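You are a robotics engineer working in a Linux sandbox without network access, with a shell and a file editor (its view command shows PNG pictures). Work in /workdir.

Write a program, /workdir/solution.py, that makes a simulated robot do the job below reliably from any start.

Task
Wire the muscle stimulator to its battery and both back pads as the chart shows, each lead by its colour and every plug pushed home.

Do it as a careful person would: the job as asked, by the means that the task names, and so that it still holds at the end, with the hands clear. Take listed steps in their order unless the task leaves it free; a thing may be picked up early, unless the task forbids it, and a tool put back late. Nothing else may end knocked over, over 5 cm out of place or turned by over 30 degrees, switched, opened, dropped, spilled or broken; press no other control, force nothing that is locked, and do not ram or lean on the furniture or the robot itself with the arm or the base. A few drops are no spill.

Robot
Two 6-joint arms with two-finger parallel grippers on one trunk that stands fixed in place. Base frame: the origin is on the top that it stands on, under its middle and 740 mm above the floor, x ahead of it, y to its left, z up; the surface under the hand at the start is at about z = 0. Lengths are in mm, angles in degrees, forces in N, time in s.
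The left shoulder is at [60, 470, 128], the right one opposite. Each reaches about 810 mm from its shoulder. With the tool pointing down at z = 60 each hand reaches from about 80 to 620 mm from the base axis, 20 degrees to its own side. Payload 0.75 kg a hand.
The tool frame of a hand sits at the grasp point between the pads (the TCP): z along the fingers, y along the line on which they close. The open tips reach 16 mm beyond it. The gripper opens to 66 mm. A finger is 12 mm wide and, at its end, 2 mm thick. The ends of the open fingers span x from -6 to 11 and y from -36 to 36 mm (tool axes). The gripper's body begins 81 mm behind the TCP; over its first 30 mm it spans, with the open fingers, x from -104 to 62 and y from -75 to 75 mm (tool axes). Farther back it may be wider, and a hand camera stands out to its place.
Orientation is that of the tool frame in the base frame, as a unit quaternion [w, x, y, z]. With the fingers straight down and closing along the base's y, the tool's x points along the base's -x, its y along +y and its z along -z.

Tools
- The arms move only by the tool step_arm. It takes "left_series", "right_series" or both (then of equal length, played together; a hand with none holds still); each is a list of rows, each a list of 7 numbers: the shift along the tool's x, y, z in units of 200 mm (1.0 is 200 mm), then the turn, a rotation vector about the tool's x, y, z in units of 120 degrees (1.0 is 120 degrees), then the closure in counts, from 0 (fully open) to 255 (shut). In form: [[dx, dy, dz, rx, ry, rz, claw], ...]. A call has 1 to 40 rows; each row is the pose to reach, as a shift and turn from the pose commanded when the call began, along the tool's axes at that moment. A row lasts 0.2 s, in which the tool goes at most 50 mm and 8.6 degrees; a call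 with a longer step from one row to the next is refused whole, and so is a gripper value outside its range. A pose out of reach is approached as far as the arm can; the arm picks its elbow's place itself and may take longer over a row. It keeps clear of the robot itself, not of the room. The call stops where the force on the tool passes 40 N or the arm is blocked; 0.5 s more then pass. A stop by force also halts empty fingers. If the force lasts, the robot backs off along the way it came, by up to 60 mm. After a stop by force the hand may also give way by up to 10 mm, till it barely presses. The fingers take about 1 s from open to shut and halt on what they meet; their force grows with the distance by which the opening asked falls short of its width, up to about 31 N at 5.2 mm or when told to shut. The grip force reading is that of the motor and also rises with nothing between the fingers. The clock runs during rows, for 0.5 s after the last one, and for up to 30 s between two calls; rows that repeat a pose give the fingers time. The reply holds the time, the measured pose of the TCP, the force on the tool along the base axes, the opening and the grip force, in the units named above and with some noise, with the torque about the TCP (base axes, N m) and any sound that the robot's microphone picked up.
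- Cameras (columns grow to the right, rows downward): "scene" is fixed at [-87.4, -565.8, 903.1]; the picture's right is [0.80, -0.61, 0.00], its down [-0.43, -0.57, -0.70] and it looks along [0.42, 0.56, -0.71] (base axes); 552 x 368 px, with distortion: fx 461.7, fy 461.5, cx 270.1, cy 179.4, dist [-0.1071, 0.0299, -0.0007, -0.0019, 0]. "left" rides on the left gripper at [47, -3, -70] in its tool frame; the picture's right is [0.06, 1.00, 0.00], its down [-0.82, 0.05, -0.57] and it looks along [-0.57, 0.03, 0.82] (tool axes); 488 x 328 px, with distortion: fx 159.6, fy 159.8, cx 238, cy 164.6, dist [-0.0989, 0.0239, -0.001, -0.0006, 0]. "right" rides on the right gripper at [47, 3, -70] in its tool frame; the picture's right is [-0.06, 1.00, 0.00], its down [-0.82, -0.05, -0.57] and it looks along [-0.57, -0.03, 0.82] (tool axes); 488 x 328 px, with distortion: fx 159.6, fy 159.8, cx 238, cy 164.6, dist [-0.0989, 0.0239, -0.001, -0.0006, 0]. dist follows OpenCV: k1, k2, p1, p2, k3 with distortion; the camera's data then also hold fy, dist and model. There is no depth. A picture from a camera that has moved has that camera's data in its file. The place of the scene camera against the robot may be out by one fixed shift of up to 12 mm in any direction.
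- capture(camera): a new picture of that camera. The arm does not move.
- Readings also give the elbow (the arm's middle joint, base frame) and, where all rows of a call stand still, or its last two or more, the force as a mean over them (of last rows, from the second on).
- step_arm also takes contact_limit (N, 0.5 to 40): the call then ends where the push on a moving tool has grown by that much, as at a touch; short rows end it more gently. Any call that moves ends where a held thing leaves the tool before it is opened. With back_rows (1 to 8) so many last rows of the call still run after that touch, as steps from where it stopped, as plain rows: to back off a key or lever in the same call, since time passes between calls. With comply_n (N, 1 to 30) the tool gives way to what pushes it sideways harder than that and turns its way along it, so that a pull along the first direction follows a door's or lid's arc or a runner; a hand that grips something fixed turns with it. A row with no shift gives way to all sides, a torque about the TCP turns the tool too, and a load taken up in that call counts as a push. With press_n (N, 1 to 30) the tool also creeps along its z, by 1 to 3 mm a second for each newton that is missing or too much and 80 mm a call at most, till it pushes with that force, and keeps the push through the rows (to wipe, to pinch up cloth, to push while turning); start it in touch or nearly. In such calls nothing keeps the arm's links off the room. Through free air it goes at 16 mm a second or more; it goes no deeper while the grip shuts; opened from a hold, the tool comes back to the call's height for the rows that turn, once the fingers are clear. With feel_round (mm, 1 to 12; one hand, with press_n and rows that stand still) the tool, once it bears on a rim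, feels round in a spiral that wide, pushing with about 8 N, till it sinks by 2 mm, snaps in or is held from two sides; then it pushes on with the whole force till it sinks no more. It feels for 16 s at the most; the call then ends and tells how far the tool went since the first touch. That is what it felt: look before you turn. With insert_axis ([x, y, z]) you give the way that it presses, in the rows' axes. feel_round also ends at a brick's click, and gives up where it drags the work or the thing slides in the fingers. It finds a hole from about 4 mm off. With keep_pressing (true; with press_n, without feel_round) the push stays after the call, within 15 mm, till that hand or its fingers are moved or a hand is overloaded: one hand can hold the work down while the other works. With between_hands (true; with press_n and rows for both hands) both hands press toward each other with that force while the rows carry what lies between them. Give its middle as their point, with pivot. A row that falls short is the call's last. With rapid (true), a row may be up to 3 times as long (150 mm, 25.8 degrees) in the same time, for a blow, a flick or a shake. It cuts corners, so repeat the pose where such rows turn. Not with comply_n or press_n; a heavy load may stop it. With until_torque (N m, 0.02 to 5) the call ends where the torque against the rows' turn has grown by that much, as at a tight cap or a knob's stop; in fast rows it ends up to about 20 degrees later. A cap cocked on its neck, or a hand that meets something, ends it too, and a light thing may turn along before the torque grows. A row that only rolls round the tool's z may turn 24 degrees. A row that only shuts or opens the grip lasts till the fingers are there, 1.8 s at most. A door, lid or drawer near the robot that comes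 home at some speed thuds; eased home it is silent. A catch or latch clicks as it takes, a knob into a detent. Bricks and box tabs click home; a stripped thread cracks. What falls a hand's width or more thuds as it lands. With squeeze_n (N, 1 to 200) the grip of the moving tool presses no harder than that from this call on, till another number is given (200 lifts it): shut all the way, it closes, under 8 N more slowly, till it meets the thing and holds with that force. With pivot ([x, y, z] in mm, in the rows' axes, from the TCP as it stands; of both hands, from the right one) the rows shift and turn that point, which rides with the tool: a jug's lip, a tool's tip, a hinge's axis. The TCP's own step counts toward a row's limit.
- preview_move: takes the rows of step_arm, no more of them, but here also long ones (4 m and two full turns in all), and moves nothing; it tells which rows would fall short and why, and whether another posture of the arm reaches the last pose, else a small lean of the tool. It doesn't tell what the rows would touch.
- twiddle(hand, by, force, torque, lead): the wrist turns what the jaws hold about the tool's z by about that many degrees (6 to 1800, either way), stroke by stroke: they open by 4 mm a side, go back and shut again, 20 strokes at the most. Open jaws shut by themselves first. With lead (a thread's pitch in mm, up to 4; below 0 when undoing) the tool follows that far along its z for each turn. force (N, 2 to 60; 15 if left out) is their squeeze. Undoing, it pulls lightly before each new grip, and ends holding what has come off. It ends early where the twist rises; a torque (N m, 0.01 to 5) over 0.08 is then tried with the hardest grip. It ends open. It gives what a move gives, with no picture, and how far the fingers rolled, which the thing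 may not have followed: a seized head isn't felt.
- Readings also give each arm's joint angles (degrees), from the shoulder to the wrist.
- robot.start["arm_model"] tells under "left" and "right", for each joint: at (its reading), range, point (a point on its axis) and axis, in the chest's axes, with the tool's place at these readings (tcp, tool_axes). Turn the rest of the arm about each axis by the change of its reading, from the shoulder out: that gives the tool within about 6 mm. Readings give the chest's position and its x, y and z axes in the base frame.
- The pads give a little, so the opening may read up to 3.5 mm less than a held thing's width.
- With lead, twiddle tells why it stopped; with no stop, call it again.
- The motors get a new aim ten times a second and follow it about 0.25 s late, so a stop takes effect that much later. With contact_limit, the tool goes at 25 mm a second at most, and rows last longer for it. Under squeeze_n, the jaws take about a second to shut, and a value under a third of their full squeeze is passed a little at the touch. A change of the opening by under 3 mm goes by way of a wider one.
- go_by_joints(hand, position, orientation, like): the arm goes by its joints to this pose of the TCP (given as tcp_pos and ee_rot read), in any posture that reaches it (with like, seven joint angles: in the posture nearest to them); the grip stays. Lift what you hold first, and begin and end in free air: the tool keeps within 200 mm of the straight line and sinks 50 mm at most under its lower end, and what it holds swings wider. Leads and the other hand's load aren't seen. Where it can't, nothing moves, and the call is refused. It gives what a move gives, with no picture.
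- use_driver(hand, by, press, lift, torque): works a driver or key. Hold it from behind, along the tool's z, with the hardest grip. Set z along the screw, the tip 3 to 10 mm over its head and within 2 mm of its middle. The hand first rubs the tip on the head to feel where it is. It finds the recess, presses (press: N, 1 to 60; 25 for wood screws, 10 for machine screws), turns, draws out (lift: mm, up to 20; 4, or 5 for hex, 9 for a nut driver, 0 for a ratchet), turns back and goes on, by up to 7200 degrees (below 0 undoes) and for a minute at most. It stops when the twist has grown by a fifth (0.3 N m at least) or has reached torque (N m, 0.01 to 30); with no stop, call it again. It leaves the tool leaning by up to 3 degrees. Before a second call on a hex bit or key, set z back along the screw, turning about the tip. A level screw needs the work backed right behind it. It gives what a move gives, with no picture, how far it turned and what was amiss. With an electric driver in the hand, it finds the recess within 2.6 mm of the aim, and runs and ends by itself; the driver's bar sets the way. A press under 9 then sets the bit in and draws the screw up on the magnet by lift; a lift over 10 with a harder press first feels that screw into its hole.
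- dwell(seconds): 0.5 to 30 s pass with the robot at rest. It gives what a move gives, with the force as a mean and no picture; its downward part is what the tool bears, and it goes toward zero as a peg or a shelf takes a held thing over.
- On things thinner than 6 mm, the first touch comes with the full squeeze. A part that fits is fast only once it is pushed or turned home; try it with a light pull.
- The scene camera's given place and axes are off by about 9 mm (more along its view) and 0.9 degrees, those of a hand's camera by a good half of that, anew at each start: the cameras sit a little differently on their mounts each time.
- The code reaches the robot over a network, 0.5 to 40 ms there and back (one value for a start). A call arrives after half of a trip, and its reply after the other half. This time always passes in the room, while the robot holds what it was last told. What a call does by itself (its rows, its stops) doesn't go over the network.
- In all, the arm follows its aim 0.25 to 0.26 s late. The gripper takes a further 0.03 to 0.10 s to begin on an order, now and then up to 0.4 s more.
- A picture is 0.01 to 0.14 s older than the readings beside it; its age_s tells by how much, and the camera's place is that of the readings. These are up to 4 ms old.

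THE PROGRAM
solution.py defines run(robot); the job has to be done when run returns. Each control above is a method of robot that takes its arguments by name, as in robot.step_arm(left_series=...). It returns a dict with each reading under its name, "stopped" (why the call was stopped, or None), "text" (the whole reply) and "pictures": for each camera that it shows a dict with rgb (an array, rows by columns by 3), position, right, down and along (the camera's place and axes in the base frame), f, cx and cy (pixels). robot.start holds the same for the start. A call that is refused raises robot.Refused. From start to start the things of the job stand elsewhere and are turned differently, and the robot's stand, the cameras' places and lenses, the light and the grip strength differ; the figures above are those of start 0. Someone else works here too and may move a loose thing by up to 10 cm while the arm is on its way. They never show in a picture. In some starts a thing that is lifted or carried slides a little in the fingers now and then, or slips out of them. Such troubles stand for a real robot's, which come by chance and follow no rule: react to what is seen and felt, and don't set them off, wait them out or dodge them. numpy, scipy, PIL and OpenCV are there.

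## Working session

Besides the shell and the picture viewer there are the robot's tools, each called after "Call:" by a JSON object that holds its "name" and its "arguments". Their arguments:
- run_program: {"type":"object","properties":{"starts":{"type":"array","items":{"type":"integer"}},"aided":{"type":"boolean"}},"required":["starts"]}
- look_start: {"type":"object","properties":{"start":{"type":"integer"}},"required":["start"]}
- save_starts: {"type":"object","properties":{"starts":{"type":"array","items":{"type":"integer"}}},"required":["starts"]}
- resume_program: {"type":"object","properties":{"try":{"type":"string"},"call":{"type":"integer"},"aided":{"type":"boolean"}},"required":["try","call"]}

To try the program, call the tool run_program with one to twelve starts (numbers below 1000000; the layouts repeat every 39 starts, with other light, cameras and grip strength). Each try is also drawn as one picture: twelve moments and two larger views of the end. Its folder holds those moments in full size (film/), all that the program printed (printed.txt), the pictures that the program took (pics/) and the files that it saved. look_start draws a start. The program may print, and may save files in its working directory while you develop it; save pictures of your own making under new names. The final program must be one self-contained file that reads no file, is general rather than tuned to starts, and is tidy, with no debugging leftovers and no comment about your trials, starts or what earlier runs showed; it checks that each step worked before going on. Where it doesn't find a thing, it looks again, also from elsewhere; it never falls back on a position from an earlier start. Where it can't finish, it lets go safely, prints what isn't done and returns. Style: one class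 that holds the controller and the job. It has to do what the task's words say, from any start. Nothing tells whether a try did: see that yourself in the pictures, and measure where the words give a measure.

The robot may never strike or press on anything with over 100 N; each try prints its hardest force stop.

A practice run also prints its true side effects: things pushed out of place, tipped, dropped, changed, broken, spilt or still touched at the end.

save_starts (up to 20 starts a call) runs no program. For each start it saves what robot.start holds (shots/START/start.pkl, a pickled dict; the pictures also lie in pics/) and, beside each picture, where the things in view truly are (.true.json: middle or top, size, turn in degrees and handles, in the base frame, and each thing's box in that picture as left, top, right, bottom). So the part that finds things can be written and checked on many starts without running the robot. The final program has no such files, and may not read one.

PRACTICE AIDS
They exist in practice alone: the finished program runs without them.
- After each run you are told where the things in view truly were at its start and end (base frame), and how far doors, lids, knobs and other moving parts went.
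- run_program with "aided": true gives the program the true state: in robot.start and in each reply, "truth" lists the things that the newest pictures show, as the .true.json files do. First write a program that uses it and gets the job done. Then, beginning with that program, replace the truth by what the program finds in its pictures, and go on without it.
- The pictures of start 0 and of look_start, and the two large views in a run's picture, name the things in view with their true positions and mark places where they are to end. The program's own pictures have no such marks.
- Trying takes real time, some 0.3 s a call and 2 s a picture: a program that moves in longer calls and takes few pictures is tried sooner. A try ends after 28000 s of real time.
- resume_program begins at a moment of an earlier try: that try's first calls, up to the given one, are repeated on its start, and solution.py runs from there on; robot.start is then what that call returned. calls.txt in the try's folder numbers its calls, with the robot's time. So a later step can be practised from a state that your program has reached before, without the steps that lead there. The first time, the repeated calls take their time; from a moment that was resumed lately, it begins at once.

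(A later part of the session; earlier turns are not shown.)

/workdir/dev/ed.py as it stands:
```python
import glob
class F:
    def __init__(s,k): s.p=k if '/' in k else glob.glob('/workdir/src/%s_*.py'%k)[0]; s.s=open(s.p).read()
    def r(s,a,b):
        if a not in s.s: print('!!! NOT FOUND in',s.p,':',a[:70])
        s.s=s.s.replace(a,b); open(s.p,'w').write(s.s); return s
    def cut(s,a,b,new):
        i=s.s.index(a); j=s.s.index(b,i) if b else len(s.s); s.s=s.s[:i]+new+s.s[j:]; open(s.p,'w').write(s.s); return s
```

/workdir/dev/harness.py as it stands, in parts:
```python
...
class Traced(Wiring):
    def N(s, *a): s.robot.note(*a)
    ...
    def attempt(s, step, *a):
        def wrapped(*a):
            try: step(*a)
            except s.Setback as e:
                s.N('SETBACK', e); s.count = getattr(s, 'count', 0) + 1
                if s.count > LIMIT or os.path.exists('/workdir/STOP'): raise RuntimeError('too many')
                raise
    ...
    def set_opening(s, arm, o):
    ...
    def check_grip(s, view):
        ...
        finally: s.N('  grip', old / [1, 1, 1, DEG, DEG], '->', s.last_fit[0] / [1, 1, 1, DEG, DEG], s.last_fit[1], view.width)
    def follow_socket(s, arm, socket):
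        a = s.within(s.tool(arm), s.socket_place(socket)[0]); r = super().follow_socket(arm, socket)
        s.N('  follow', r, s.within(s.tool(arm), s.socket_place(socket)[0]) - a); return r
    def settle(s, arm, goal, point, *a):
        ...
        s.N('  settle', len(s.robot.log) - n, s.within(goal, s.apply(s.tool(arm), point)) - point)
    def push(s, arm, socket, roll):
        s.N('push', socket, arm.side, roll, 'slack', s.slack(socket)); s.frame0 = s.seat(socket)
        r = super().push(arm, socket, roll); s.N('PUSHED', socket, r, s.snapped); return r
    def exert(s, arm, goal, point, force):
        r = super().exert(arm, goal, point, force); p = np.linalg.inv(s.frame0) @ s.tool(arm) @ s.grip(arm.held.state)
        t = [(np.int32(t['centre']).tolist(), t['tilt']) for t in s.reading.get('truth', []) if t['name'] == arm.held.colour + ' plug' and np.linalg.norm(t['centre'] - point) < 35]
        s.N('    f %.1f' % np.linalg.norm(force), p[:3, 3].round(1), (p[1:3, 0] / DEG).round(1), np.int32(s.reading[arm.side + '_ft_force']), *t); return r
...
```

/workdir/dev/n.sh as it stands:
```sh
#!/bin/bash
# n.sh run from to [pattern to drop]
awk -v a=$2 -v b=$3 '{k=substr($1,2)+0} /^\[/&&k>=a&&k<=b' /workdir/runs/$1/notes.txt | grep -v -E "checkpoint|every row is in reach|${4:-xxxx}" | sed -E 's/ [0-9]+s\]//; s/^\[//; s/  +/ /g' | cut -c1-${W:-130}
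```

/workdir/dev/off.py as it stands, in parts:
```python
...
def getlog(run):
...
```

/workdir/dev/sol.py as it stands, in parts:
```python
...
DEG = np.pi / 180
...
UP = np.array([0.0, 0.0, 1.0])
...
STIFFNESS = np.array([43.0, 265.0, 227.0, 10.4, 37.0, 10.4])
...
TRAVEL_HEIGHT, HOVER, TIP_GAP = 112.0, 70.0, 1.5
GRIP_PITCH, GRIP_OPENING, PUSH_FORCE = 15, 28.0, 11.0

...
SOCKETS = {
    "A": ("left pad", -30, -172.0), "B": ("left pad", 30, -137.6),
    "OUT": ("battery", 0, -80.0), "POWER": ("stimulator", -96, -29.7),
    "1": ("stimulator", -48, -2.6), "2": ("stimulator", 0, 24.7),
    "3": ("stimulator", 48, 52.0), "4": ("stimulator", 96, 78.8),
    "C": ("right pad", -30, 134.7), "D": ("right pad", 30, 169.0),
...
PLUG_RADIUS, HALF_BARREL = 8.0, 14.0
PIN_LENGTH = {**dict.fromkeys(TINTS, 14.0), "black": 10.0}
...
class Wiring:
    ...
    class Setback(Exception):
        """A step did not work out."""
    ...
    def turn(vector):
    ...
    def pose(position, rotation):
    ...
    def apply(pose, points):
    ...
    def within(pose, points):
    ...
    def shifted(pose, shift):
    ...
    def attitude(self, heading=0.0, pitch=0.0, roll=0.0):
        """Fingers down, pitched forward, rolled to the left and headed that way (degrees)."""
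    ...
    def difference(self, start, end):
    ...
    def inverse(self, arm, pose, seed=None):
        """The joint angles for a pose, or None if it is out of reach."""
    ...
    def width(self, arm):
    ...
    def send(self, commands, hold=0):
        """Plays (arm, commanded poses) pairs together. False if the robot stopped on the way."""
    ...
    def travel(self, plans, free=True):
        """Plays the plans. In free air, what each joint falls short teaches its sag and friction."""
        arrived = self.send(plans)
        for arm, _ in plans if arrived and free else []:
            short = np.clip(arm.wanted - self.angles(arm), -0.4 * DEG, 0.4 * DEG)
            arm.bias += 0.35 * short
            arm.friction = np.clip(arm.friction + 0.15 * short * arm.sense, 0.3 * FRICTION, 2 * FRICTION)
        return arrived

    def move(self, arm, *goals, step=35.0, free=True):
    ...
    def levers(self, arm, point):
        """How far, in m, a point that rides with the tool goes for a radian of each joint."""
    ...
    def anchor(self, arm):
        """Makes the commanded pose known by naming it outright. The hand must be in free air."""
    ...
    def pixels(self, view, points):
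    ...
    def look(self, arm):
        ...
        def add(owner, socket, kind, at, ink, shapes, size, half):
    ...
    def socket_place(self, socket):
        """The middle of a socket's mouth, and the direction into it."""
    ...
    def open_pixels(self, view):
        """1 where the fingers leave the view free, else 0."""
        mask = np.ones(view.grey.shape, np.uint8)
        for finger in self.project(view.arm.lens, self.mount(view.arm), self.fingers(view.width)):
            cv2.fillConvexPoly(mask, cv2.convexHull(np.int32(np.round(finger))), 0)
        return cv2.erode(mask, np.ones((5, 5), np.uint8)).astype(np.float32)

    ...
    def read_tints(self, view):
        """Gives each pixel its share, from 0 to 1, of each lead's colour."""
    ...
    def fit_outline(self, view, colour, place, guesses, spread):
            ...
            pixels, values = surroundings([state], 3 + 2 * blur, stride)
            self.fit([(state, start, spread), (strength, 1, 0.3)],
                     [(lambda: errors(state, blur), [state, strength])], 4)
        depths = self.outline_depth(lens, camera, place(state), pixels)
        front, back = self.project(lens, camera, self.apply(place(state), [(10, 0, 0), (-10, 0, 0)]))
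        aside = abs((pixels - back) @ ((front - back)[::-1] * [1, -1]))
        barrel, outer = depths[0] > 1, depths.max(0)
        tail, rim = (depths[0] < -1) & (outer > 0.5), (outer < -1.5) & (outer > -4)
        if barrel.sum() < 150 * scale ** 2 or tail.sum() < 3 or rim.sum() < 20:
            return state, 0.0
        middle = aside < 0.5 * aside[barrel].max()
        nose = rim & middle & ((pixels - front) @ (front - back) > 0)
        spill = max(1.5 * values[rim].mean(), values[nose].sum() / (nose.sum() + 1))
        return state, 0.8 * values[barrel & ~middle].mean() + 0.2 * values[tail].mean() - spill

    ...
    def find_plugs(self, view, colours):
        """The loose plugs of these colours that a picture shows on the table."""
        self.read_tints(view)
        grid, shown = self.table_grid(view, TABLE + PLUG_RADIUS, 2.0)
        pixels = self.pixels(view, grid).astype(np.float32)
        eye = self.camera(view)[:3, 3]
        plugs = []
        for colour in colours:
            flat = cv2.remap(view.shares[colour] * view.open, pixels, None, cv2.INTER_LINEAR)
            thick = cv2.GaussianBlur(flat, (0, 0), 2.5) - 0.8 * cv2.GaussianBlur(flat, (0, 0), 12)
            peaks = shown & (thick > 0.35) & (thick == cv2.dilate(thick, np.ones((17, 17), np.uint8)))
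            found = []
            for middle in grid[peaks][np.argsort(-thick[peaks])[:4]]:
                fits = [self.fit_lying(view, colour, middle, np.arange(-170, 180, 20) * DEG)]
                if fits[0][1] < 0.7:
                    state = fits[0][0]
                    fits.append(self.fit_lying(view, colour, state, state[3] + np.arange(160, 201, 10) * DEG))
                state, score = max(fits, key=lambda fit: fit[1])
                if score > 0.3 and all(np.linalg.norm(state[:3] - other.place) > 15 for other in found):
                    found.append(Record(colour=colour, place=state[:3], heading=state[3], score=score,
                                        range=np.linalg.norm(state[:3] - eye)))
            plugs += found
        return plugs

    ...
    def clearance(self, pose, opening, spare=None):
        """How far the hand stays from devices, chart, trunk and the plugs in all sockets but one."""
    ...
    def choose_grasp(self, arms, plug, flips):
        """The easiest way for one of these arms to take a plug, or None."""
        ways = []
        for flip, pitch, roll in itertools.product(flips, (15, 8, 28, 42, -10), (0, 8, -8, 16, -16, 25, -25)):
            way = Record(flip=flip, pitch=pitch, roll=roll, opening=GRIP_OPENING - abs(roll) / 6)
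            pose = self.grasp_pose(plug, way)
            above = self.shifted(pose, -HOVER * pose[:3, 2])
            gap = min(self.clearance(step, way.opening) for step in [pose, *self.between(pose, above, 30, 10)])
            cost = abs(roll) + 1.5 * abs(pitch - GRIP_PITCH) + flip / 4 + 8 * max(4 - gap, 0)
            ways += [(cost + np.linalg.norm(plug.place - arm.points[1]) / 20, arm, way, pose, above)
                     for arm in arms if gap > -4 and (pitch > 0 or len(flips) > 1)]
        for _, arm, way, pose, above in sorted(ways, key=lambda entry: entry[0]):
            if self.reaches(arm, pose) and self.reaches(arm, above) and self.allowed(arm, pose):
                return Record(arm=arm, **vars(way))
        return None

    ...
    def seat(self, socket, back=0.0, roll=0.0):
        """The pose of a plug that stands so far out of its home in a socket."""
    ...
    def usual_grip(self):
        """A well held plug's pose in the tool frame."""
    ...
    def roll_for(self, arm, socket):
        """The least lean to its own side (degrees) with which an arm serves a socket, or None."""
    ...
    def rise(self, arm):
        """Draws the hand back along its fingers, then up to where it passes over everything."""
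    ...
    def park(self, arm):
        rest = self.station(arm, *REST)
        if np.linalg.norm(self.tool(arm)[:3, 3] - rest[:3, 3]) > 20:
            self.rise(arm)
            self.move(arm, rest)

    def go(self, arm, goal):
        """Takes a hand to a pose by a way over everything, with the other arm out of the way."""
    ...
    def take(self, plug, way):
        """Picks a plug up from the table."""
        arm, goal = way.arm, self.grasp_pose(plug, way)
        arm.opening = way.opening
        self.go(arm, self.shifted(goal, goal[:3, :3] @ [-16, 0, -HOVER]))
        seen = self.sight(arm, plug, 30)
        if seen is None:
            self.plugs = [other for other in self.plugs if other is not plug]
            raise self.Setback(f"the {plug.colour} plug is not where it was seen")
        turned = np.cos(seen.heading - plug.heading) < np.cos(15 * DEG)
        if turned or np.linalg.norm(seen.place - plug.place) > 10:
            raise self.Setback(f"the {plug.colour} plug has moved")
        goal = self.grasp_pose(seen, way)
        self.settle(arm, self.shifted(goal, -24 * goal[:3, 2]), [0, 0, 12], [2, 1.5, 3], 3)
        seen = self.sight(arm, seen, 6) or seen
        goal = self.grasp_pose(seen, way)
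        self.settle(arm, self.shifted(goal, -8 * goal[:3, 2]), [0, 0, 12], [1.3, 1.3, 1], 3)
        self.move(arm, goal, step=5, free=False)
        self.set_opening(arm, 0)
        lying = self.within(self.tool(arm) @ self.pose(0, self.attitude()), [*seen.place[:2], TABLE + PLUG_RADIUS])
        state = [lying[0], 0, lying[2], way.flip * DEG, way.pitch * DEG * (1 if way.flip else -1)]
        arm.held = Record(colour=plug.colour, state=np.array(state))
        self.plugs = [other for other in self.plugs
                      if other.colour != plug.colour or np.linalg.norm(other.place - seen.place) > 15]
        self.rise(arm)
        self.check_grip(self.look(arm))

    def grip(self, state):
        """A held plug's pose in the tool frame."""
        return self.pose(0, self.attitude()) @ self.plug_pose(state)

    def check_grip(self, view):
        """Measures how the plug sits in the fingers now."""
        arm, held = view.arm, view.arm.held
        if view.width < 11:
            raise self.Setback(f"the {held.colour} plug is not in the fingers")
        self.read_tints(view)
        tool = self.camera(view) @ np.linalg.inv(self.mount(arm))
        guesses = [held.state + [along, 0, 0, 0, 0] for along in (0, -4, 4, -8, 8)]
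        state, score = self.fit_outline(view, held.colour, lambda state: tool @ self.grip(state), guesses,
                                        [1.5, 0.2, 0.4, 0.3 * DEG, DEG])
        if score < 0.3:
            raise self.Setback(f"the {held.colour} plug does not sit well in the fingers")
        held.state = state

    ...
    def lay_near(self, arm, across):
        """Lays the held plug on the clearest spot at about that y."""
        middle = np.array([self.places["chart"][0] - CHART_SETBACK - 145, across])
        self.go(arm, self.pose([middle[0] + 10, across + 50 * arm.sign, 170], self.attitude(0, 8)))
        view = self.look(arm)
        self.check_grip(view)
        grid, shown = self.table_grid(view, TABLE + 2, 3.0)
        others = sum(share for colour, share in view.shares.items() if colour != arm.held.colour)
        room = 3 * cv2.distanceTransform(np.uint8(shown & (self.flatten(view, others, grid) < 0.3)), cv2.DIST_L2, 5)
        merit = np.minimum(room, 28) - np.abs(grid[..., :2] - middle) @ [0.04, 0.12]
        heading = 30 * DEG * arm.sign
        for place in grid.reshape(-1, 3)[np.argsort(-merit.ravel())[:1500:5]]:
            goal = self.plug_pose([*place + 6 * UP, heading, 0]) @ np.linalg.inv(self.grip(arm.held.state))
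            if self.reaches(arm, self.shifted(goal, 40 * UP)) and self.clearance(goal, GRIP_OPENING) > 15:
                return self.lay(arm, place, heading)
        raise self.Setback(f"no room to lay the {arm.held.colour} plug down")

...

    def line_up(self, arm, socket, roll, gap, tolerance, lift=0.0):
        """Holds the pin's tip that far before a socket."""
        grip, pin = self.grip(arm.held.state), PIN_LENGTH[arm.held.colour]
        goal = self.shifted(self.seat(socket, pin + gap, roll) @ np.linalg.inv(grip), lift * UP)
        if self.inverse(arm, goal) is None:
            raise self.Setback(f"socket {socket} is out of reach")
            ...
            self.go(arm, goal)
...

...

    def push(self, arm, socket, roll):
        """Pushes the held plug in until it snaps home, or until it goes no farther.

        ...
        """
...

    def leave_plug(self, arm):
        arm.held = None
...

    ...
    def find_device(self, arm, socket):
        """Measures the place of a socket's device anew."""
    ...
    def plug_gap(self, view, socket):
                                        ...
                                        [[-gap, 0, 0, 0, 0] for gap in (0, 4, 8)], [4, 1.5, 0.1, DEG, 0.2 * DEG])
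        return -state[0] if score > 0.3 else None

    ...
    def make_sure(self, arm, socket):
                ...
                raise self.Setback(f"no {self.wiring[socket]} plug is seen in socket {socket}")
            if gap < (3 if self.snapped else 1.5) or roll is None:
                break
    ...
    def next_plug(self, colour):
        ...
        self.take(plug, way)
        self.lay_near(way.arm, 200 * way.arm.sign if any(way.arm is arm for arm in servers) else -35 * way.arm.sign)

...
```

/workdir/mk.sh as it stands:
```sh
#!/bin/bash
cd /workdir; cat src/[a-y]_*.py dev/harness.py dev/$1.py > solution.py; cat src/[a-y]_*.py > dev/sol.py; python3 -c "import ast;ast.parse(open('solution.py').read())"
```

```bash
cd /workdir/dev; cat > e2.py <<'E'
from ed import F
F('a').r('GRIP_PITCH, GRIP_OPENING, PUSH_FORCE = 15, 28.0, 11.0','''GRIP_PITCH, GRIP_OPENING, GRIP_SINK = 15, 28.0, 1.7
PUSH_FORCE, ENTRY_DEPTH = 10.0, 4.5
# Where the pin is aimed, to the left of and above a hole, in one try after the other.
AIMS = [(0, 0), (0, 0), (0, 1.5), (0, -1.5), (1.5, 0), (-1.5, 0), (0, 3.5), (0, -3.5)]''')
F('c').r('arrived = self.send(plans)','arrived = self.send(plans, 1)')
F('e').r('''            cv2.fillConvexPoly(mask, cv2.convexHull(np.int32(np.round(finger))), 0)
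''','''            corner = view.arm.lens.size * [finger[:, 0].mean() > view.arm.lens.centre[0], 1]
            cv2.fillConvexPoly(mask, cv2.convexHull(np.int32(np.round([*finger, corner]))), 0)
''').r('''if barrel.sum() < 150 * scale ** 2''','''if barrel.sum() < 200 * scale ** 2''').r('''        spill = max(1.5 * values[rim].mean(), values[nose].sum() / (nose.sum() + 1))
''','''        disc = cv2.getStructuringElement(cv2.MORPH_ELLIPSE, (2 * int(4.5 * scale + 0.5) + 1,) * 2)
        bulk = 0.3 * values + 0.7 * cv2.morphologyEx(share, cv2.MORPH_OPEN, disc)[pixels[:, 1], pixels[:, 0]]
        spill = max(1.8 * bulk[rim].mean(), bulk[nose].sum() / (nose.sum() + 1))
''').r('''                if score > 0.3 and all(''','''                score -= 0.25 * (not self.places["right pad"][1] - 160 < state[1] < self.places["left pad"][1] + 200)
                if score > 0.4 and all(''')
f=F('f')
f.r('''(15, 8, 28, 42, -10)''','(15, 8, 22, 35, -10)').r('(pitch > 0 or len(flips) > 1)','(0 < pitch < 25 or len(flips) > 1)')
f.cut('        self.move(arm, goal, step=5, free=False)\n        self.set_opening(arm, 0)','        self.rise(arm)\n        self.check_grip','''        self.move(arm, goal, step=5, free=False)
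        high = self.tool(arm)[2, 3] - goal[2, 3]
        if high > 0.8:
            self.move(arm, self.shifted(goal, -min(high, 3) * UP), step=5, free=False)
        self.set_opening(arm, 0)
        lying, beside = self.within(self.tool(arm) @ self.pose(0, self.attitude()),
                                    [seen.place, seen.place + self.ahead(seen.heading + np.pi / 2)])
        lying += (beside - lying) * lying[1] / (lying[1] - beside[1])
        state = [lying[0], 0, lying[2] - GRIP_SINK, way.flip * DEG, way.pitch * DEG * (1 if way.flip else -1)]
        arm.held = Record(colour=plug.colour, state=np.array(state))
        self.plugs = [other for other in self.plugs if other.colour != plug.colour
                      or (np.linalg.norm(other.place - seen.place) > 15 and other.score > 0.6)]
''')
f.r('''        self.read_tints(view)
        tool = self.camera''','''        self.read_tints(view)
        view.open[:] = 1
        tool = self.camera''').r('[1.5, 0.2, 0.4, 0.3 * DEG, DEG])','[2, 0.05, 0.005, 0.01 * DEG, 0.01 * DEG])')
f.r('''        view = self.look(arm)
        self.check_grip(view)
        grid''','''        view = self.look(arm)
        self.check_grip(view)
        self.read_tints(view)
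        grid''').r('heading = 30 * DEG * arm.sign','heading = -20 * DEG * arm.sign')
f.cut('    def line_up(','    def follow_socket','''    def tip(self, arm):
        """The place of the held plug's tip."""
        length = HALF_BARREL + PIN_LENGTH[arm.held.colour]
        return self.apply(self.tool(arm) @ self.grip(arm.held.state), [length, 0, 0])

    def line_up(self, arm, socket, roll, gap, aim=0.0):
        """Holds the pin's tip that far before a socket, the more exactly the nearer it is."""
        grip, pin = self.grip(arm.held.state), PIN_LENGTH[arm.held.colour]
        goal = self.shifted(self.seat(socket, pin + gap, roll) @ np.linalg.inv(grip), aim)
        if self.inverse(arm, goal) is None:
            raise self.Setback(f"socket {socket} is out of reach")
        if np.linalg.norm(self.difference(self.tool(arm), goal)[1:3]) > 20:
            self.go(arm, goal)
        tolerance = (0.6 + gap / 12) * np.array([2, 1, 1])
        self.settle(arm, goal, self.apply(grip, [HALF_BARREL + pin, 0, 0]), tolerance)

''')
f.cut('    def push(self','    def leave_plug','''    def push(self, arm, socket, roll, aim, touch):
        """Feeds the pin into a socket until it snaps home or goes no farther. True if it is in the hole.

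        The joints are soft, so what the plug falls short of each step is kept as a force along its axis;
        till the pin has entered, that force stays under touch. A loose device slides back and squares up
        against the batten; the hand turns with it.
        """
        pin = PIN_LENGTH[arm.held.colour]
        from_tip = np.linalg.inv(self.grip(arm.held.state) @ self.pose([HALF_BARREL + pin, 0, 0], np.eye(3)))
        mouth, inward = self.socket_place(socket)
        place, slack = self.places[SOCKETS[socket][0]], self.slack(socket)
        line, point = mouth + aim, self.tip(arm)
        force, heading, entered, self.snapped = 0.0, place[2], False, False
        for _ in range(70):
            depth = (point - mouth) @ inward
            if not entered and depth > ENTRY_DEPTH + (slack if force > 2 else 0):
                entered, line = True, point
            if force > (PUSH_FORCE if entered else touch) or depth > pin + slack + 8:
                break
            heading = place[2] * np.clip(1 - (depth - pin + 4) / (slack + 2), 0, 1)
            ahead = self.ahead(heading)
            aside = point - line - (point - line) @ inward * inward
            goal = self.pose(point - aside * (0.3 if entered else 1) + (2.5 if force < 5 else 1.5) * ahead,
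                             self.turn(heading * UP) @ self.turn([roll * DEG, 0, 0]))
            going = self.exert(arm, goal @ from_tip, point, force * ahead)
            moved, point = (self.tip(arm) - point) @ ahead, self.tip(arm)
            if self.snapped or not going or self.width(arm) < 11:
                break
            give = 1000 * (np.square(self.levers(arm, point) @ ahead) / STIFFNESS).sum()
            force = max(force + np.clip((2.5 - moved) / give * min(1 + force / 2, 2.2), -2, 1.2), 0)
        self.exert(arm, self.tool(arm), point, np.zeros(3))
        if self.snapped or (entered and (point - mouth) @ inward > pin):
            hole = point - (pin if self.snapped else pin - 5) * self.ahead(heading)
            place[:] = *(hole + SOCKETS[socket][1] * self.ahead(heading + np.pi / 2))[:2], heading
        return self.snapped or (entered and (self.tip(arm) - mouth) @ inward > ENTRY_DEPTH)

    def push_again(self, arm, socket, roll, gap):
        """Takes a plug that sticks in its socket afresh, squarely, and pushes it on."""
        grip = self.usual_grip()
        self.settle(arm, self.seat(socket, gap, roll) @ np.linalg.inv(grip), grip[:3, 3], [1.5, 0.8, 0.8])
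        self.set_opening(arm, 0)
        arm.held = Record(colour=self.wiring[socket], state=np.array([-0.5, 0, -11, 0, -GRIP_PITCH * DEG]))
        self.push(arm, socket, roll, 0.0, PUSH_FORCE)

    def approach(self, arm, socket, gaps):
        """Brings the pin up to a socket, sighting it at each gap. Gives the hand's lean."""
        for _ in range(3):
            roll = self.roll_for(arm, socket)
            if roll is None:
                raise self.Setback(f"socket {socket} is out of reach")
            if self.clearance(self.seat(socket, 2, roll) @ np.linalg.inv(self.grip(arm.held.state)), 16) < 0:
                raise self.Setback(f"the {arm.held.colour} plug sits askew in the fingers")
            for gap in gaps:
                self.line_up(arm, socket, roll, gap)
                if not self.follow_socket(arm, socket) and gap > 10:
                    break
            else:
                return roll
            self.find_device(arm, socket)
            gaps = (40, 18, 9)
        raise self.Setback(f"socket {socket} is not to be seen between the fingers")

    def plug_in(self, arm, socket):
        """Puts the held plug into a socket and lets go of it there."""
        gaps, lift = (40, 18, 9), 0.0
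        for count, (left, up) in enumerate(AIMS):
            roll = self.approach(arm, socket, gaps)
            mouth, inward = self.socket_place(socket)
            aim = left * np.cross(UP, inward) + (up + lift) * UP
            self.line_up(arm, socket, roll, 4, aim)
            if self.push(arm, socket, roll, aim, 2.5 if self.slack(socket) > 4 and count < 3 else 4.5):
                self.filled.add(socket)
                return self.leave_plug(arm)
            # The camera looks down at the pin: one that meets the front early is lower than it seemed.
            depth = (self.tip(arm) - mouth) @ inward
            gaps, lift = (14,), (lift - 0.6 * np.clip(depth, -4, 4)) / 2
            self.move(arm, self.shifted(self.tool(arm), -8 * inward), step=4, free=False)
            if not arm.command_known:
                self.line_up(arm, socket, roll, 40)
                self.anchor(arm)
        raise self.Setback(f"the {arm.held.colour} plug did not go into socket {socket}")

''')
g=F('g')
g.r('return -state[0] if score > 0.3 else None','return -state[0] if score > 0.3 and abs(state[1]) < 4 and abs(state[0]) < 15 else None')
g.r('if gap < (3 if self.snapped else 1.5) or','if gap < (4.5 if self.snapped else 1.5) or').r('else -35 * way.arm.sign','else -45 * way.arm.sign')
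F('/workdir/dev/harness.py').r('''    def push(s, arm, socket, roll):
        s.N('push', socket, arm.side, roll, 'slack', s.slack(socket)); s.frame0 = s.seat(socket)
        r = super().push(arm, socket, roll); s.N('PUSHED', socket, r, s.snapped); return r''','''    def push(s, arm, socket, roll, *a):
        s.N('push', socket, arm.side, roll, 'slack', s.slack(socket), *a); s.frame0 = s.seat(socket, -HALF_BARREL); s.top = 0
        r = super().push(arm, socket, roll, *a); s.N('PUSHED', socket, r, s.snapped, 'top', s.top); return r''').r('''s.grip(arm.held.state)
        t = ''','''s.grip(arm.held.state); p[:3, 3] = s.within(s.frame0, s.tip(arm)); s.top = max(s.top, np.linalg.norm(force))
        t = ''').r("- point) < 35]","- point) < 45]").r("s.count = getattr(s, 'count', 0) + 1","s.count = getattr(s, 'count', 0) + (0.3 if 'moved' in str(e) or 'not where' in str(e) else 1)")
E
python3 e2.py; cd ..; ./mk.sh x3; cd dev;  (OMP_NUM_THREADS=1 python3 t34.py /tmp/a.pkl 011_start21 011_start0 & OMP_NUM_THREADS=1 python3 t34.py /tmp/b.pkl 011_start2; wait); python3 t35.py /tmp/a.pkl /tmp/b.pkl
```

```text
yellow near true  [ 0  0  0  0  0  0 29]   yellow near false [0 0 1 0 0 0 0]   
yellow far true  [0 0 0 0 0 3 9]   yellow far false [0 0 2 0 0 0 0]   
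blue near true  [ 0  0  0  2  2  8 13]   blue near false [0 0 2 0 0 0 0]   
blue far true  [1 0 0 2 3 9 5]   blue far false [0 0 3 0 0 0 0]   
black near true  [ 0  0  0  0  2  2 12]   black near false [0 0 2 0 0 0 0]   
black far true  [1 0 1 0 5 5 7]   black far false [0 0 4 3 1 0 0]   
red near true  [ 0  0  0  0  1  0 18]   red near false [0 0 0 0 0 0 0]   
red far true  [ 0  0  0  0  0  1 20]   red far false [0 0 0 2 0 0 0]   
green near true  [0 0 0 0 0 0 5]   green near false [0 0 0 0 0 0 0]   
green far true  [ 0  0  0  0  0  2 19]   green far false [0 0 0 0 0 0 0]   
```

Call:
{"name": "run_program", "arguments": {"starts": [21,0,2,3,4], "aided": true}}

```text
start 21: the program ran to its end; ended at 419 s after 371 calls; force stops 0; side effects: st black lead a is still touched; picture: runs/013_start21/film.png
truly, at the start (base frame, mm): green lead middle [185.0, -39.0, 3.0]; green plug middle [202.0, 225.0, 8.0], turned -3.0 degrees; green plug middle [166.0, -302.0, 8.0], turned 175.0 degrees; red lead middle [273.0, -36.0, 3.0]; red plug middle [253.0, 227.0, 8.0], turned 4.0 degrees; red plug middle [292.0, -297.0, 8.0], turned -177.0 degrees; black lead middle [269.0, 96.0, 3.0]; black plug middle [264.0, 357.0, 8.0], turned 2.0 degrees; black plug middle [262.0, -165.0, 8.0], turned 179.0 degrees; blue lead middle [325.0, -2.0, 3.0]; blue plug middle [310.0, 262.0, 8.0], turned -177.0 degrees; blue plug middle [343.0, -265.0, 8.0], turned 4.0 degrees; yellow lead middle [348.0, 96.0, 3.0]; yellow plug middle [337.0, 360.0, 8.0], turned -178.0 degrees; yellow plug middle [361.0, -168.0, 8.0], turned 4.0 degrees; muscle stimulator middle [485.0, -6.0, 43.0], turned -90.0 degrees
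truly, at the end (base frame, mm): green lead middle [185.0, -39.0, 3.0]; green plug middle [203.0, 225.0, 8.0], turned 27.0 degrees; red lead middle [273.0, -35.0, 3.0]; red plug middle [258.0, 228.0, 8.0], turned 15.0 degrees; red plug middle [293.0, -297.0, 8.0], turned 113.0 degrees; black lead middle [262.0, 125.0, 19.0]; black plug middle [368.0, 185.0, 41.0], turned -105.0 degrees; blue lead middle [339.0, -82.0, 23.0]; blue plug middle [424.0, -199.0, 40.0], turned 81.0 degrees; yellow lead middle [308.0, 159.0, 15.0]; yellow plug middle [400.0, 346.0, 40.0], turned -78.0 degrees; yellow plug middle [423.0, -6.0, 40.0], turned 92.0 degrees; battery box middle [483.0, 176.0, 40.0], turned -94.0 degrees; left back pad middle [467.0, 328.0, 48.0], turned -80.0 degrees; ridged roller middle [295.0, -424.0, 24.0], turned -90.0 degrees; smooth roller middle [295.0, -480.0, 24.0], turned -90.0 degrees
Setback: the yellow plug is not where it was seen.
Setback: the blue plug has moved.
Setback: the black plug does not sit well in the fingers.
Setback: the black plug is not where it was seen.
Setback: the black plug does not sit well in the fingers.
Setback: the black plug does not sit well in the fingers.
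Setback: the black plug does not sit well in the fingers.
Setback: the black plug does not sit well in the fingers.
   ~~~~~~~~~~~~~~^^
  File "solution.py", line 1361, in work
    self.attempt(self.next_plug, colour)
    ~~~~~~~~~~~~^^^^^^^^^^^^^^^^^^^^^^^^
  File "solution.py", line 1410, in attempt
    return super().attempt(wrapped, *a)
           ~~~~~~~~~~~~~~~^^^^^^^^^^^^^
  File "solution.py", line 1344, in attempt
    step(*arguments)
    ~~~~^^^^^^^^^^^^
  File "solution.py", line 1407, in wrapped
    if s.count > LIMIT or os.path.exists('/workdir/STOP'): raise RuntimeError('too many')
                                                           ^^^^^^^^^^^^^^^^^^^^^^^^^^^^^^
RuntimeError: too many

start 0: the program ran to its end; ended at 550 s after 510 calls; force stops 0; side effects: st black lead b is still touched; st blue lead is still touched; picture: runs/013_start0/film.png
truly, at the start (base frame, mm): green lead middle [205.0, 277.0, 3.0]; green plug middle [221.0, 541.0, 8.0], turned -3.0 degrees; green plug middle [187.0, 14.0, 8.0], turned 175.0 degrees; red lead middle [274.0, 25.0, 4.0]; red plug middle [281.0, 274.0, 11.0], turned 162.0 degrees; red plug middle [326.0, -229.0, 8.0], turned 11.0 degrees; black lead middle [241.0, 213.0, 3.0]; black plug middle [257.0, 474.0, 8.0], turned 0.0 degrees; black plug middle [242.0, -47.0, 8.0], turned -169.0 degrees; blue lead middle [283.0, 97.0, 3.0]; blue plug middle [262.0, 358.0, 8.0], turned -166.0 degrees; blue plug middle [266.0, -163.0, 8.0], turned 6.0 degrees; yellow lead middle [324.0, 192.0, 3.0]; yellow plug middle [325.0, 456.0, 8.0], turned 179.0 degrees; yellow plug middle [326.0, -72.0, 8.0], turned 1.0 degrees; left back pad middle [430.0, 412.0, 48.0], turned -94.0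 degrees
truly, at the end (base frame, mm): green lead middle [205.0, 285.0, 3.0]; green plug middle [223.0, 545.0, 8.0], turned 0.0 degrees; green plug middle [159.0, 33.0, 8.0], turned 152.0 degrees; red lead middle [295.0, 217.0, 26.0]; red plug middle [374.0, 379.0, 40.0], turned 90.0 degrees; red plug middle [374.0, 143.0, 40.0], turned 90.0 degrees; black lead middle [303.0, 189.0, 47.0]; black plug middle [322.0, 194.0, 8.0], turned 21.0 degrees; black plug middle [316.0, 190.0, 43.0], turned -98.0 degrees; blue lead middle [313.0, 131.0, 38.0]; blue plug middle [373.0, 0.0, 40.0], turned -95.0 degrees; blue plug middle [263.0, 87.0, 40.0], turned -161.0 degrees; yellow lead middle [269.0, 262.0, 15.0]; yellow plug middle [373.0, 440.0, 40.0], turned -90.0 degrees; yellow plug middle [373.0, 95.0, 40.0], turned -93.0 degrees; battery box middle [432.0, 273.0, 40.0], turned -94.0 degrees
Setback: the yellow plug has moved.
Setback: no red plug is seen in socket B.
Setback: the black plug does not sit well in the fingers.
Setback: the black plug has moved.
Setback: the black plug does not sit well in the fingers.
Setback: the black plug does not sit well in the fingers.
Setback: the black plug does not sit well in the fingers.
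   ~~~~~~~~~~~~~~^^
  File "solution.py", line 1361, in work
    self.attempt(self.next_plug, colour)
    ~~~~~~~~~~~~^^^^^^^^^^^^^^^^^^^^^^^^
  File "solution.py", line 1410, in attempt
    return super().attempt(wrapped, *a)
           ~~~~~~~~~~~~~~~^^^^^^^^^^^^^
  File "solution.py", line 1344, in attempt
    step(*arguments)
    ~~~~^^^^^^^^^^^^
  File "solution.py", line 1407, in wrapped
    if s.count > LIMIT or os.path.exists('/workdir/STOP'): raise RuntimeError('too many')
                                                           ^^^^^^^^^^^^^^^^^^^^^^^^^^^^^^
RuntimeError: too many

start 2: the program ran to its end; ended at 483 s after 431 calls; force stops 1, the hardest at 41 N; side effects: none; picture: runs/013_start2/film.png
truly, at the start (base frame, mm): green lead middle [218.0, 43.0, 3.0]; green plug middle [211.0, 307.0, 8.0], turned 2.0 degrees; green plug middle [225.0, -221.0, 8.0], turned -179.0 degrees; red lead middle [239.0, -106.0, 3.0]; red plug middle [243.0, 158.0, 8.0], turned 0.0 degrees; red plug middle [232.0, -370.0, 8.0], turned 178.0 degrees; black lead middle [283.0, 17.0, 3.0]; black plug middle [275.0, 279.0, 8.0], turned 2.0 degrees; black plug middle [289.0, -245.0, 8.0], turned -179.0 degrees; blue lead middle [332.0, -54.0, 3.0]; blue plug middle [333.0, 210.0, 8.0], turned 179.0 degrees; blue plug middle [333.0, -318.0, 8.0], turned 1.0 degrees; yellow lead middle [378.0, -53.0, 3.0]; yellow plug middle [371.0, 211.0, 8.0], turned -179.0 degrees; yellow plug middle [388.0, -316.0, 8.0], turned 3.0 degrees; battery box middle [485.0, 128.0, 40.0], turned -90.0 degrees
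truly, at the end (base frame, mm): green lead middle [218.0, 43.0, 3.0]; green plug middle [213.0, 307.0, 8.0], turned 75.0 degrees; green plug middle [225.0, -221.0, 8.0], turned 128.0 degrees; red lead middle [277.0, -63.0, 19.0]; red plug middle [239.0, 101.0, 8.0], turned -175.0 degrees; red plug middle [423.0, -8.0, 40.0], turned 90.0 degrees; black lead middle [241.0, -67.0, 11.0]; black plug middle [278.0, 159.0, 8.0], turned -30.0 degrees; black plug middle [332.0, -130.0, 8.0], turned -11.0 degrees; blue lead middle [294.0, -171.0, 26.0]; blue plug middle [424.0, -152.0, 40.0], turned -89.0 degrees; blue plug middle [416.0, -262.0, 40.0], turned -92.0 degrees; yellow lead middle [370.0, -81.0, 16.0]; yellow plug middle [362.0, 76.0, 8.0], turned 32.0 degrees; yellow plug middle [424.0, -56.0, 40.0], turned 91.0 degrees; ridged roller middle [295.0, -474.0, 24.0], turned -90.0 degrees
Setback: the yellow plug has moved.
Setback: the black plug is not in the fingers.
Setback: the black plug has moved.
Setback: the left hand was stopped on its way.
Setback: the black plug is not where it was seen.
Setback: the black plug does not sit well in the fingers.
Setback: the black plug has moved.
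Setback: the black plug does not sit well in the fingers.
Setback: the black plug has moved.
Setback: the red plug is not where it was seen.
   ~~~~~~~~~~~~~~^^
  File "solution.py", line 1361, in work
    self.attempt(self.next_plug, colour)
    ~~~~~~~~~~~~^^^^^^^^^^^^^^^^^^^^^^^^
  File "solution.py", line 1410, in attempt
    return super().attempt(wrapped, *a)
           ~~~~~~~~~~~~~~~^^^^^^^^^^^^^
  File "solution.py", line 1344, in attempt
    step(*arguments)
    ~~~~^^^^^^^^^^^^
  File "solution.py", line 1407, in wrapped
    if s.count > LIMIT or os.path.exists('/workdir/STOP'): raise RuntimeError('too many')
                                                           ^^^^^^^^^^^^^^^^^^^^^^^^^^^^^^
RuntimeError: too many

start 3: the program ran to its end; ended at 437 s after 383 calls; force stops 0; side effects: none; picture: runs/013_start3/film.png
truly, at the start (base frame, mm): green lead middle [172.0, -60.0, 3.0]; green plug middle [202.0, 202.0, 8.0], turned -6.0 degrees; green plug middle [140.0, -322.0, 8.0], turned 172.0 degrees; red lead middle [273.0, 149.0, 3.0]; red plug middle [307.0, 410.0, 8.0], turned -7.0 degrees; red plug middle [235.0, -112.0, 8.0], turned 172.0 degrees; black lead middle [260.0, 53.0, 3.0]; black plug middle [239.0, 313.0, 8.0], turned 5.0 degrees; black plug middle [282.0, -207.0, 8.0], turned -177.0 degrees; blue lead middle [322.0, 20.0, 3.0]; blue plug middle [321.0, 284.0, 8.0], turned 180.0 degrees; blue plug middle [325.0, -244.0, 8.0], turned 1.0 degrees; yellow lead middle [366.0, 107.0, 3.0]; yellow plug middle [354.0, 371.0, 8.0], turned -178.0 degrees; yellow plug middle [381.0, -157.0, 8.0], turned 4.0 degrees; battery box middle [470.0, 172.0, 40.0], turned -91.0 degrees
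truly, at the end (base frame, mm): green lead middle [172.0, -60.0, 3.0]; green plug middle [203.0, 202.0, 8.0], turned 170.0 degrees; green plug middle [141.0, -323.0, 8.0], turned 157.0 degrees; red lead middle [296.0, 171.0, 16.0]; red plug middle [423.0, 281.0, 40.0], turned -85.0 degrees; red plug middle [423.0, 42.0, 40.0], turned -91.0 degrees; black lead middle [247.0, 159.0, 9.0]; black plug middle [369.0, 44.0, 9.0], turned 150.0 degrees; black plug middle [290.0, 152.0, 12.0], turned 34.0 degrees; blue lead middle [331.0, -84.0, 24.0]; blue plug middle [423.0, -102.0, 40.0], turned 90.0 degrees; blue plug middle [409.0, -205.0, 40.0], turned 95.0 degrees; yellow lead middle [320.0, 161.0, 14.0]; yellow plug middle [422.0, 340.0, 40.0], turned -86.0 degrees; yellow plug middle [422.0, -6.0, 40.0], turned 92.0 degrees; ridged roller middle [295.0, -424.0, 24.0], turned -90.0 degrees
Setback: the yellow plug has moved.
Setback: the blue plug has moved.
Setback: the black plug does not sit well in the fingers.
Setback: the black plug does not sit well in the fingers.
Setback: the black plug is not where it was seen.
Setback: the black plug does not sit well in the fingers.
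Setback: the black plug does not sit well in the fingers.
Setback: the black plug does not sit well in the fingers.
   ~~~~~~~~~~~~~~^^
  File "solution.py", line 1361, in work
    self.attempt(self.next_plug, colour)
    ~~~~~~~~~~~~^^^^^^^^^^^^^^^^^^^^^^^^
  File "solution.py", line 1410, in attempt
    return super().attempt(wrapped, *a)
           ~~~~~~~~~~~~~~~^^^^^^^^^^^^^
  File "solution.py", line 1344, in attempt
    step(*arguments)
    ~~~~^^^^^^^^^^^^
  File "solution.py", line 1407, in wrapped
    if s.count > LIMIT or os.path.exists('/workdir/STOP'): raise RuntimeError('too many')
                                                           ^^^^^^^^^^^^^^^^^^^^^^^^^^^^^^
RuntimeError: too many

start 4: the program ran to its end; ended at 280 s after 230 calls; force stops 0; side effects: st unit tipped; st unit was pushed out of place; picture: runs/013_start4/film.png
truly, at the start (base frame, mm): green lead middle [150.0, 96.0, 3.0]; green plug middle [154.0, 360.0, 8.0], turned 0.0 degrees; green plug middle [143.0, -167.0, 8.0], turned 178.0 degrees; red lead middle [202.0, -5.0, 3.0]; red plug middle [182.0, 258.0, 8.0], turned 134.0 degrees; red plug middle [221.0, -268.0, 8.0], turned 168.0 degrees; black lead middle [252.0, 108.0, 3.0]; black plug middle [242.0, 369.0, 8.0], turned 3.0 degrees; black plug middle [260.0, -154.0, 8.0], turned -179.0 degrees; blue lead middle [323.0, -32.0, 3.0]; blue plug middle [350.0, 230.0, 8.0], turned 173.0 degrees; blue plug middle [292.0, -294.0, 8.0], turned -5.0 degrees; yellow lead middle [304.0, 60.0, 3.0]; yellow plug middle [296.0, 324.0, 8.0], turned -178.0 degrees; yellow plug middle [318.0, -204.0, 8.0], turned 6.0 degrees; cork pad middle [405.0, -450.0, 14.0], turned -90.0 degrees
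truly, at the end (base frame, mm): green lead middle [150.0, 96.0, 3.0]; green plug middle [154.0, 360.0, 8.0], turned 0.0 degrees; green plug middle [143.0, -167.0, 8.0], turned 178.0 degrees; red lead middle [192.0, -5.0, 3.0]; red plug middle [182.0, 259.0, 8.0], turned 133.0 degrees; red plug middle [221.0, -268.0, 8.0], turned 164.0 degrees; black lead middle [226.0, 110.0, 3.0]; black plug middle [243.0, 370.0, 8.0], turned 40.0 degrees; black plug middle [216.0, -147.0, 8.0], turned -163.0 degrees; blue lead middle [232.0, -16.0, 7.0]; blue plug middle [295.0, 74.0, 12.0], turned 86.0 degrees; blue plug middle [307.0, -242.0, 8.0], turned -134.0 degrees; yellow lead middle [249.0, 68.0, 3.0]; yellow plug middle [299.0, 324.0, 8.0], turned -177.0 degrees; yellow plug middle [263.0, -176.0, 8.0], turned 32.0 degrees; muscle stimulator middle [359.0, -89.0, 50.0], turned -113.0 degrees
Setback: the stimulator is not to be seen.
Setback: the blue plug does not sit well in the fingers.
Setback: the blue plug does not sit well in the fingers.
Setback: the stimulator is not to be seen.
Setback: the blue plug has moved.
Setback: the stimulator is not to be seen.
   ~~~~~~~~~~~~~~^^
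  File "solution.py", line 1361, in work
    self.attempt(self.next_plug, colour)
    ~~~~~~~~~~~~^^^^^^^^^^^^^^^^^^^^^^^^
  File "solution.py", line 1410, in attempt
    return super().attempt(wrapped, *a)
           ~~~~~~~~~~~~~~~^^^^^^^^^^^^^
  File "solution.py", line 1344, in attempt
    step(*arguments)
    ~~~~^^^^^^^^^^^^
  File "solution.py", line 1407, in wrapped
    if s.count > LIMIT or os.path.exists('/workdir/STOP'): raise RuntimeError('too many')
                                                           ^^^^^^^^^^^^^^^^^^^^^^^^^^^^^^
RuntimeError: too many
```

```bash
cd /workdir; W=200 dev/n.sh 013_start4 0 75 "settle|saw"; grep -h "PUSHED" runs/013*/notes.txt | awk '{printf "%s %s %s %s; ", $4,$5,$6,$8}'; python3 - <<'E'
import sys; sys.path.insert(0,'/workdir/dev')
from off import *
log=getlog('013_start4'); last=None
for i,(n,k,r) in enumerate(log):
    for t in r.get('truth',[]):
        if 'stimul' in t['name'] and (last is None or np.linalg.norm(np.array(t['centre'])-last)>3): last=np.array(t['centre']); print(i,t['centre'],t['yaw'],t.get('tilt'))
E
```

```text
20 calibrate True {'left ': [380.4, 311.7, -2.2], 'batte': [385.6, 180.2, 0.3], 'right': [374.6, -230.3, -1.7], 'stimu': [362.9, -7.2, 3.9], 'chart': [508.0, 30.4, 0.8]}
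20 chart Ayel Bred OUTbla POWERbla 1red 2yel 3gre 4blu Cblu Dgre
31 == NEXT blue ['4', 'C'] ['blue(349,228 h83 s0.95)', 'blue(297,-289 h-95 s0.91)']
31 take blue(349,228 h83 s0.95) left 0 15 -8
39 closed 14.2 24.0 [347.65 224.89 23.13] [1.1, -2.9, 5.2]
41 grip [ -0.42 0. -13.69 0. -15. ] -> [ 0.53 0. -13.69 -0. -15. ] 0.84 14.2
44 grip [ 0.53 0. -13.69 -0. -15. ] -> [ 0.06 -0.04 -13.69 -0.01 -15. ] 0.66 14.2
44 follow True [-0.08 -0.56 -0.39]
47 grip [ 0.06 -0.04 -13.69 -0.01 -15. ] -> [ -3.15 0.05 -13.69 -0.01 -15. ] 0.61 14.2
47 follow True [ 0.13 -0.16 0.04]
49 grip [ -3.15 0.05 -13.69 -0.01 -15. ] -> [ -7. 0.19 -13.7 -0.02 -15. ] 0.52 14.2
49 follow False [0. 0. 0.]
55 push 4 left -24 slack 20.58 [0. 0. 0.] 2.5
56 f 0.0 [-5.9 -0.4 -1.5] [-0.1 -0.2] [-4 4 -3] ([343, -106, 41], 88)
57 f 0.2 [-5.1 0.1 -1.4] [-0.2 0. ] [-6 11 -5] ([344, -106, 41], 88)
58 f 0.4 [-4.9 0.2 -1.4] [-0.2 0. ] [-9 14 -3] ([344, -106, 41], 88)
59 f 0.6 [-4.1 0. -1.4] [-0.4 0.2] [-10 14 -3] ([345, -106, 41], 88)
60 f 0.8 [-3.6 -0. -1.3] [-0.3 0.2] [-9 16 -2] ([345, -106, 41], 88)
61 f 1.1 [-2.9 -0.1 -1.2] [-0.5 0.2] [-10 14 -3] ([346, -106, 41], 88)
62 f 1.4 [-0.8 0.1 -1.6] [-0.5 0.4] [-9 11 -1] ([348, -106, 41], 88)
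63 f 1.4 [-0.6 0.2 -1.5] [-0.4 0.3] [-5 2 0] ([349, -106, 41], 88)
64 f 1.8 [-0.1 0.1 -1.2] [-0.6 0.4] [-10 10 -1] ([349, -106, 41], 88)
65 f 2.2 [ 1.1 0.1 -1.1] [-0.3 0.5] [-14 16 -1] ([350, -106, 41], 88)
66 f 2.4 [ 1.7 0. -1. ] [-0.4 0.7] [-13 13 -2] ([351, -106, 41], 88)
67 f 0.0 [ 2.4 -0.4 -0.8] [-0.4 0.9] [ 2 -7 0] ([351, -106, 41], 88)
67 PUSHED 4 False False top 2.43
75 grip [ -7. 0.19 -13.7 -0.02 -15. ] -> [ -0.05 0.13 -13.7 -0.03 -15. ] 0.69 14.4
75 follow False [0. 0. 0.]
2 True True 8.05; A True True 5.58; 1 True True 3.68; B False False 2.4; B False False 2.07; B False False 2.28; B False False 3.89; B False False 3.66; B False False 4.35; B True False 8.99; B True True 3.94; 4 True True 4.7; C True True 8.15; 2 True True 3.36; A True True 3.4; 4 True True 7.47; C True True 5.19; 1 True True 3.47; 2 True True 3.51; A True True 3.03; 4 True True 4.51; C True True 2.92; POWER True True 3.8; 2 True True 4.36; A True True 9.03; 4 True True 2.92; C True True 4.1; 1 True True 2.64; B True True 3.45; 4 False False 2.43; 3 [411.0, -6.0, 43.0] -87.0 0
73 [408.0, -5.0, 43.0] -88.0 0
76 [398.0, 3.0, 53.0] -101.0 16
77 [391.0, 8.0, 53.0] -105.0 16
78 [359.0, -10.0, 59.0] -112.0 27
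80 [328.0, -27.0, 50.0] -146.0 90
103 [336.0, -50.0, 50.0] -137.0 90
104 [358.0, -89.0, 50.0] -114.0 90
```

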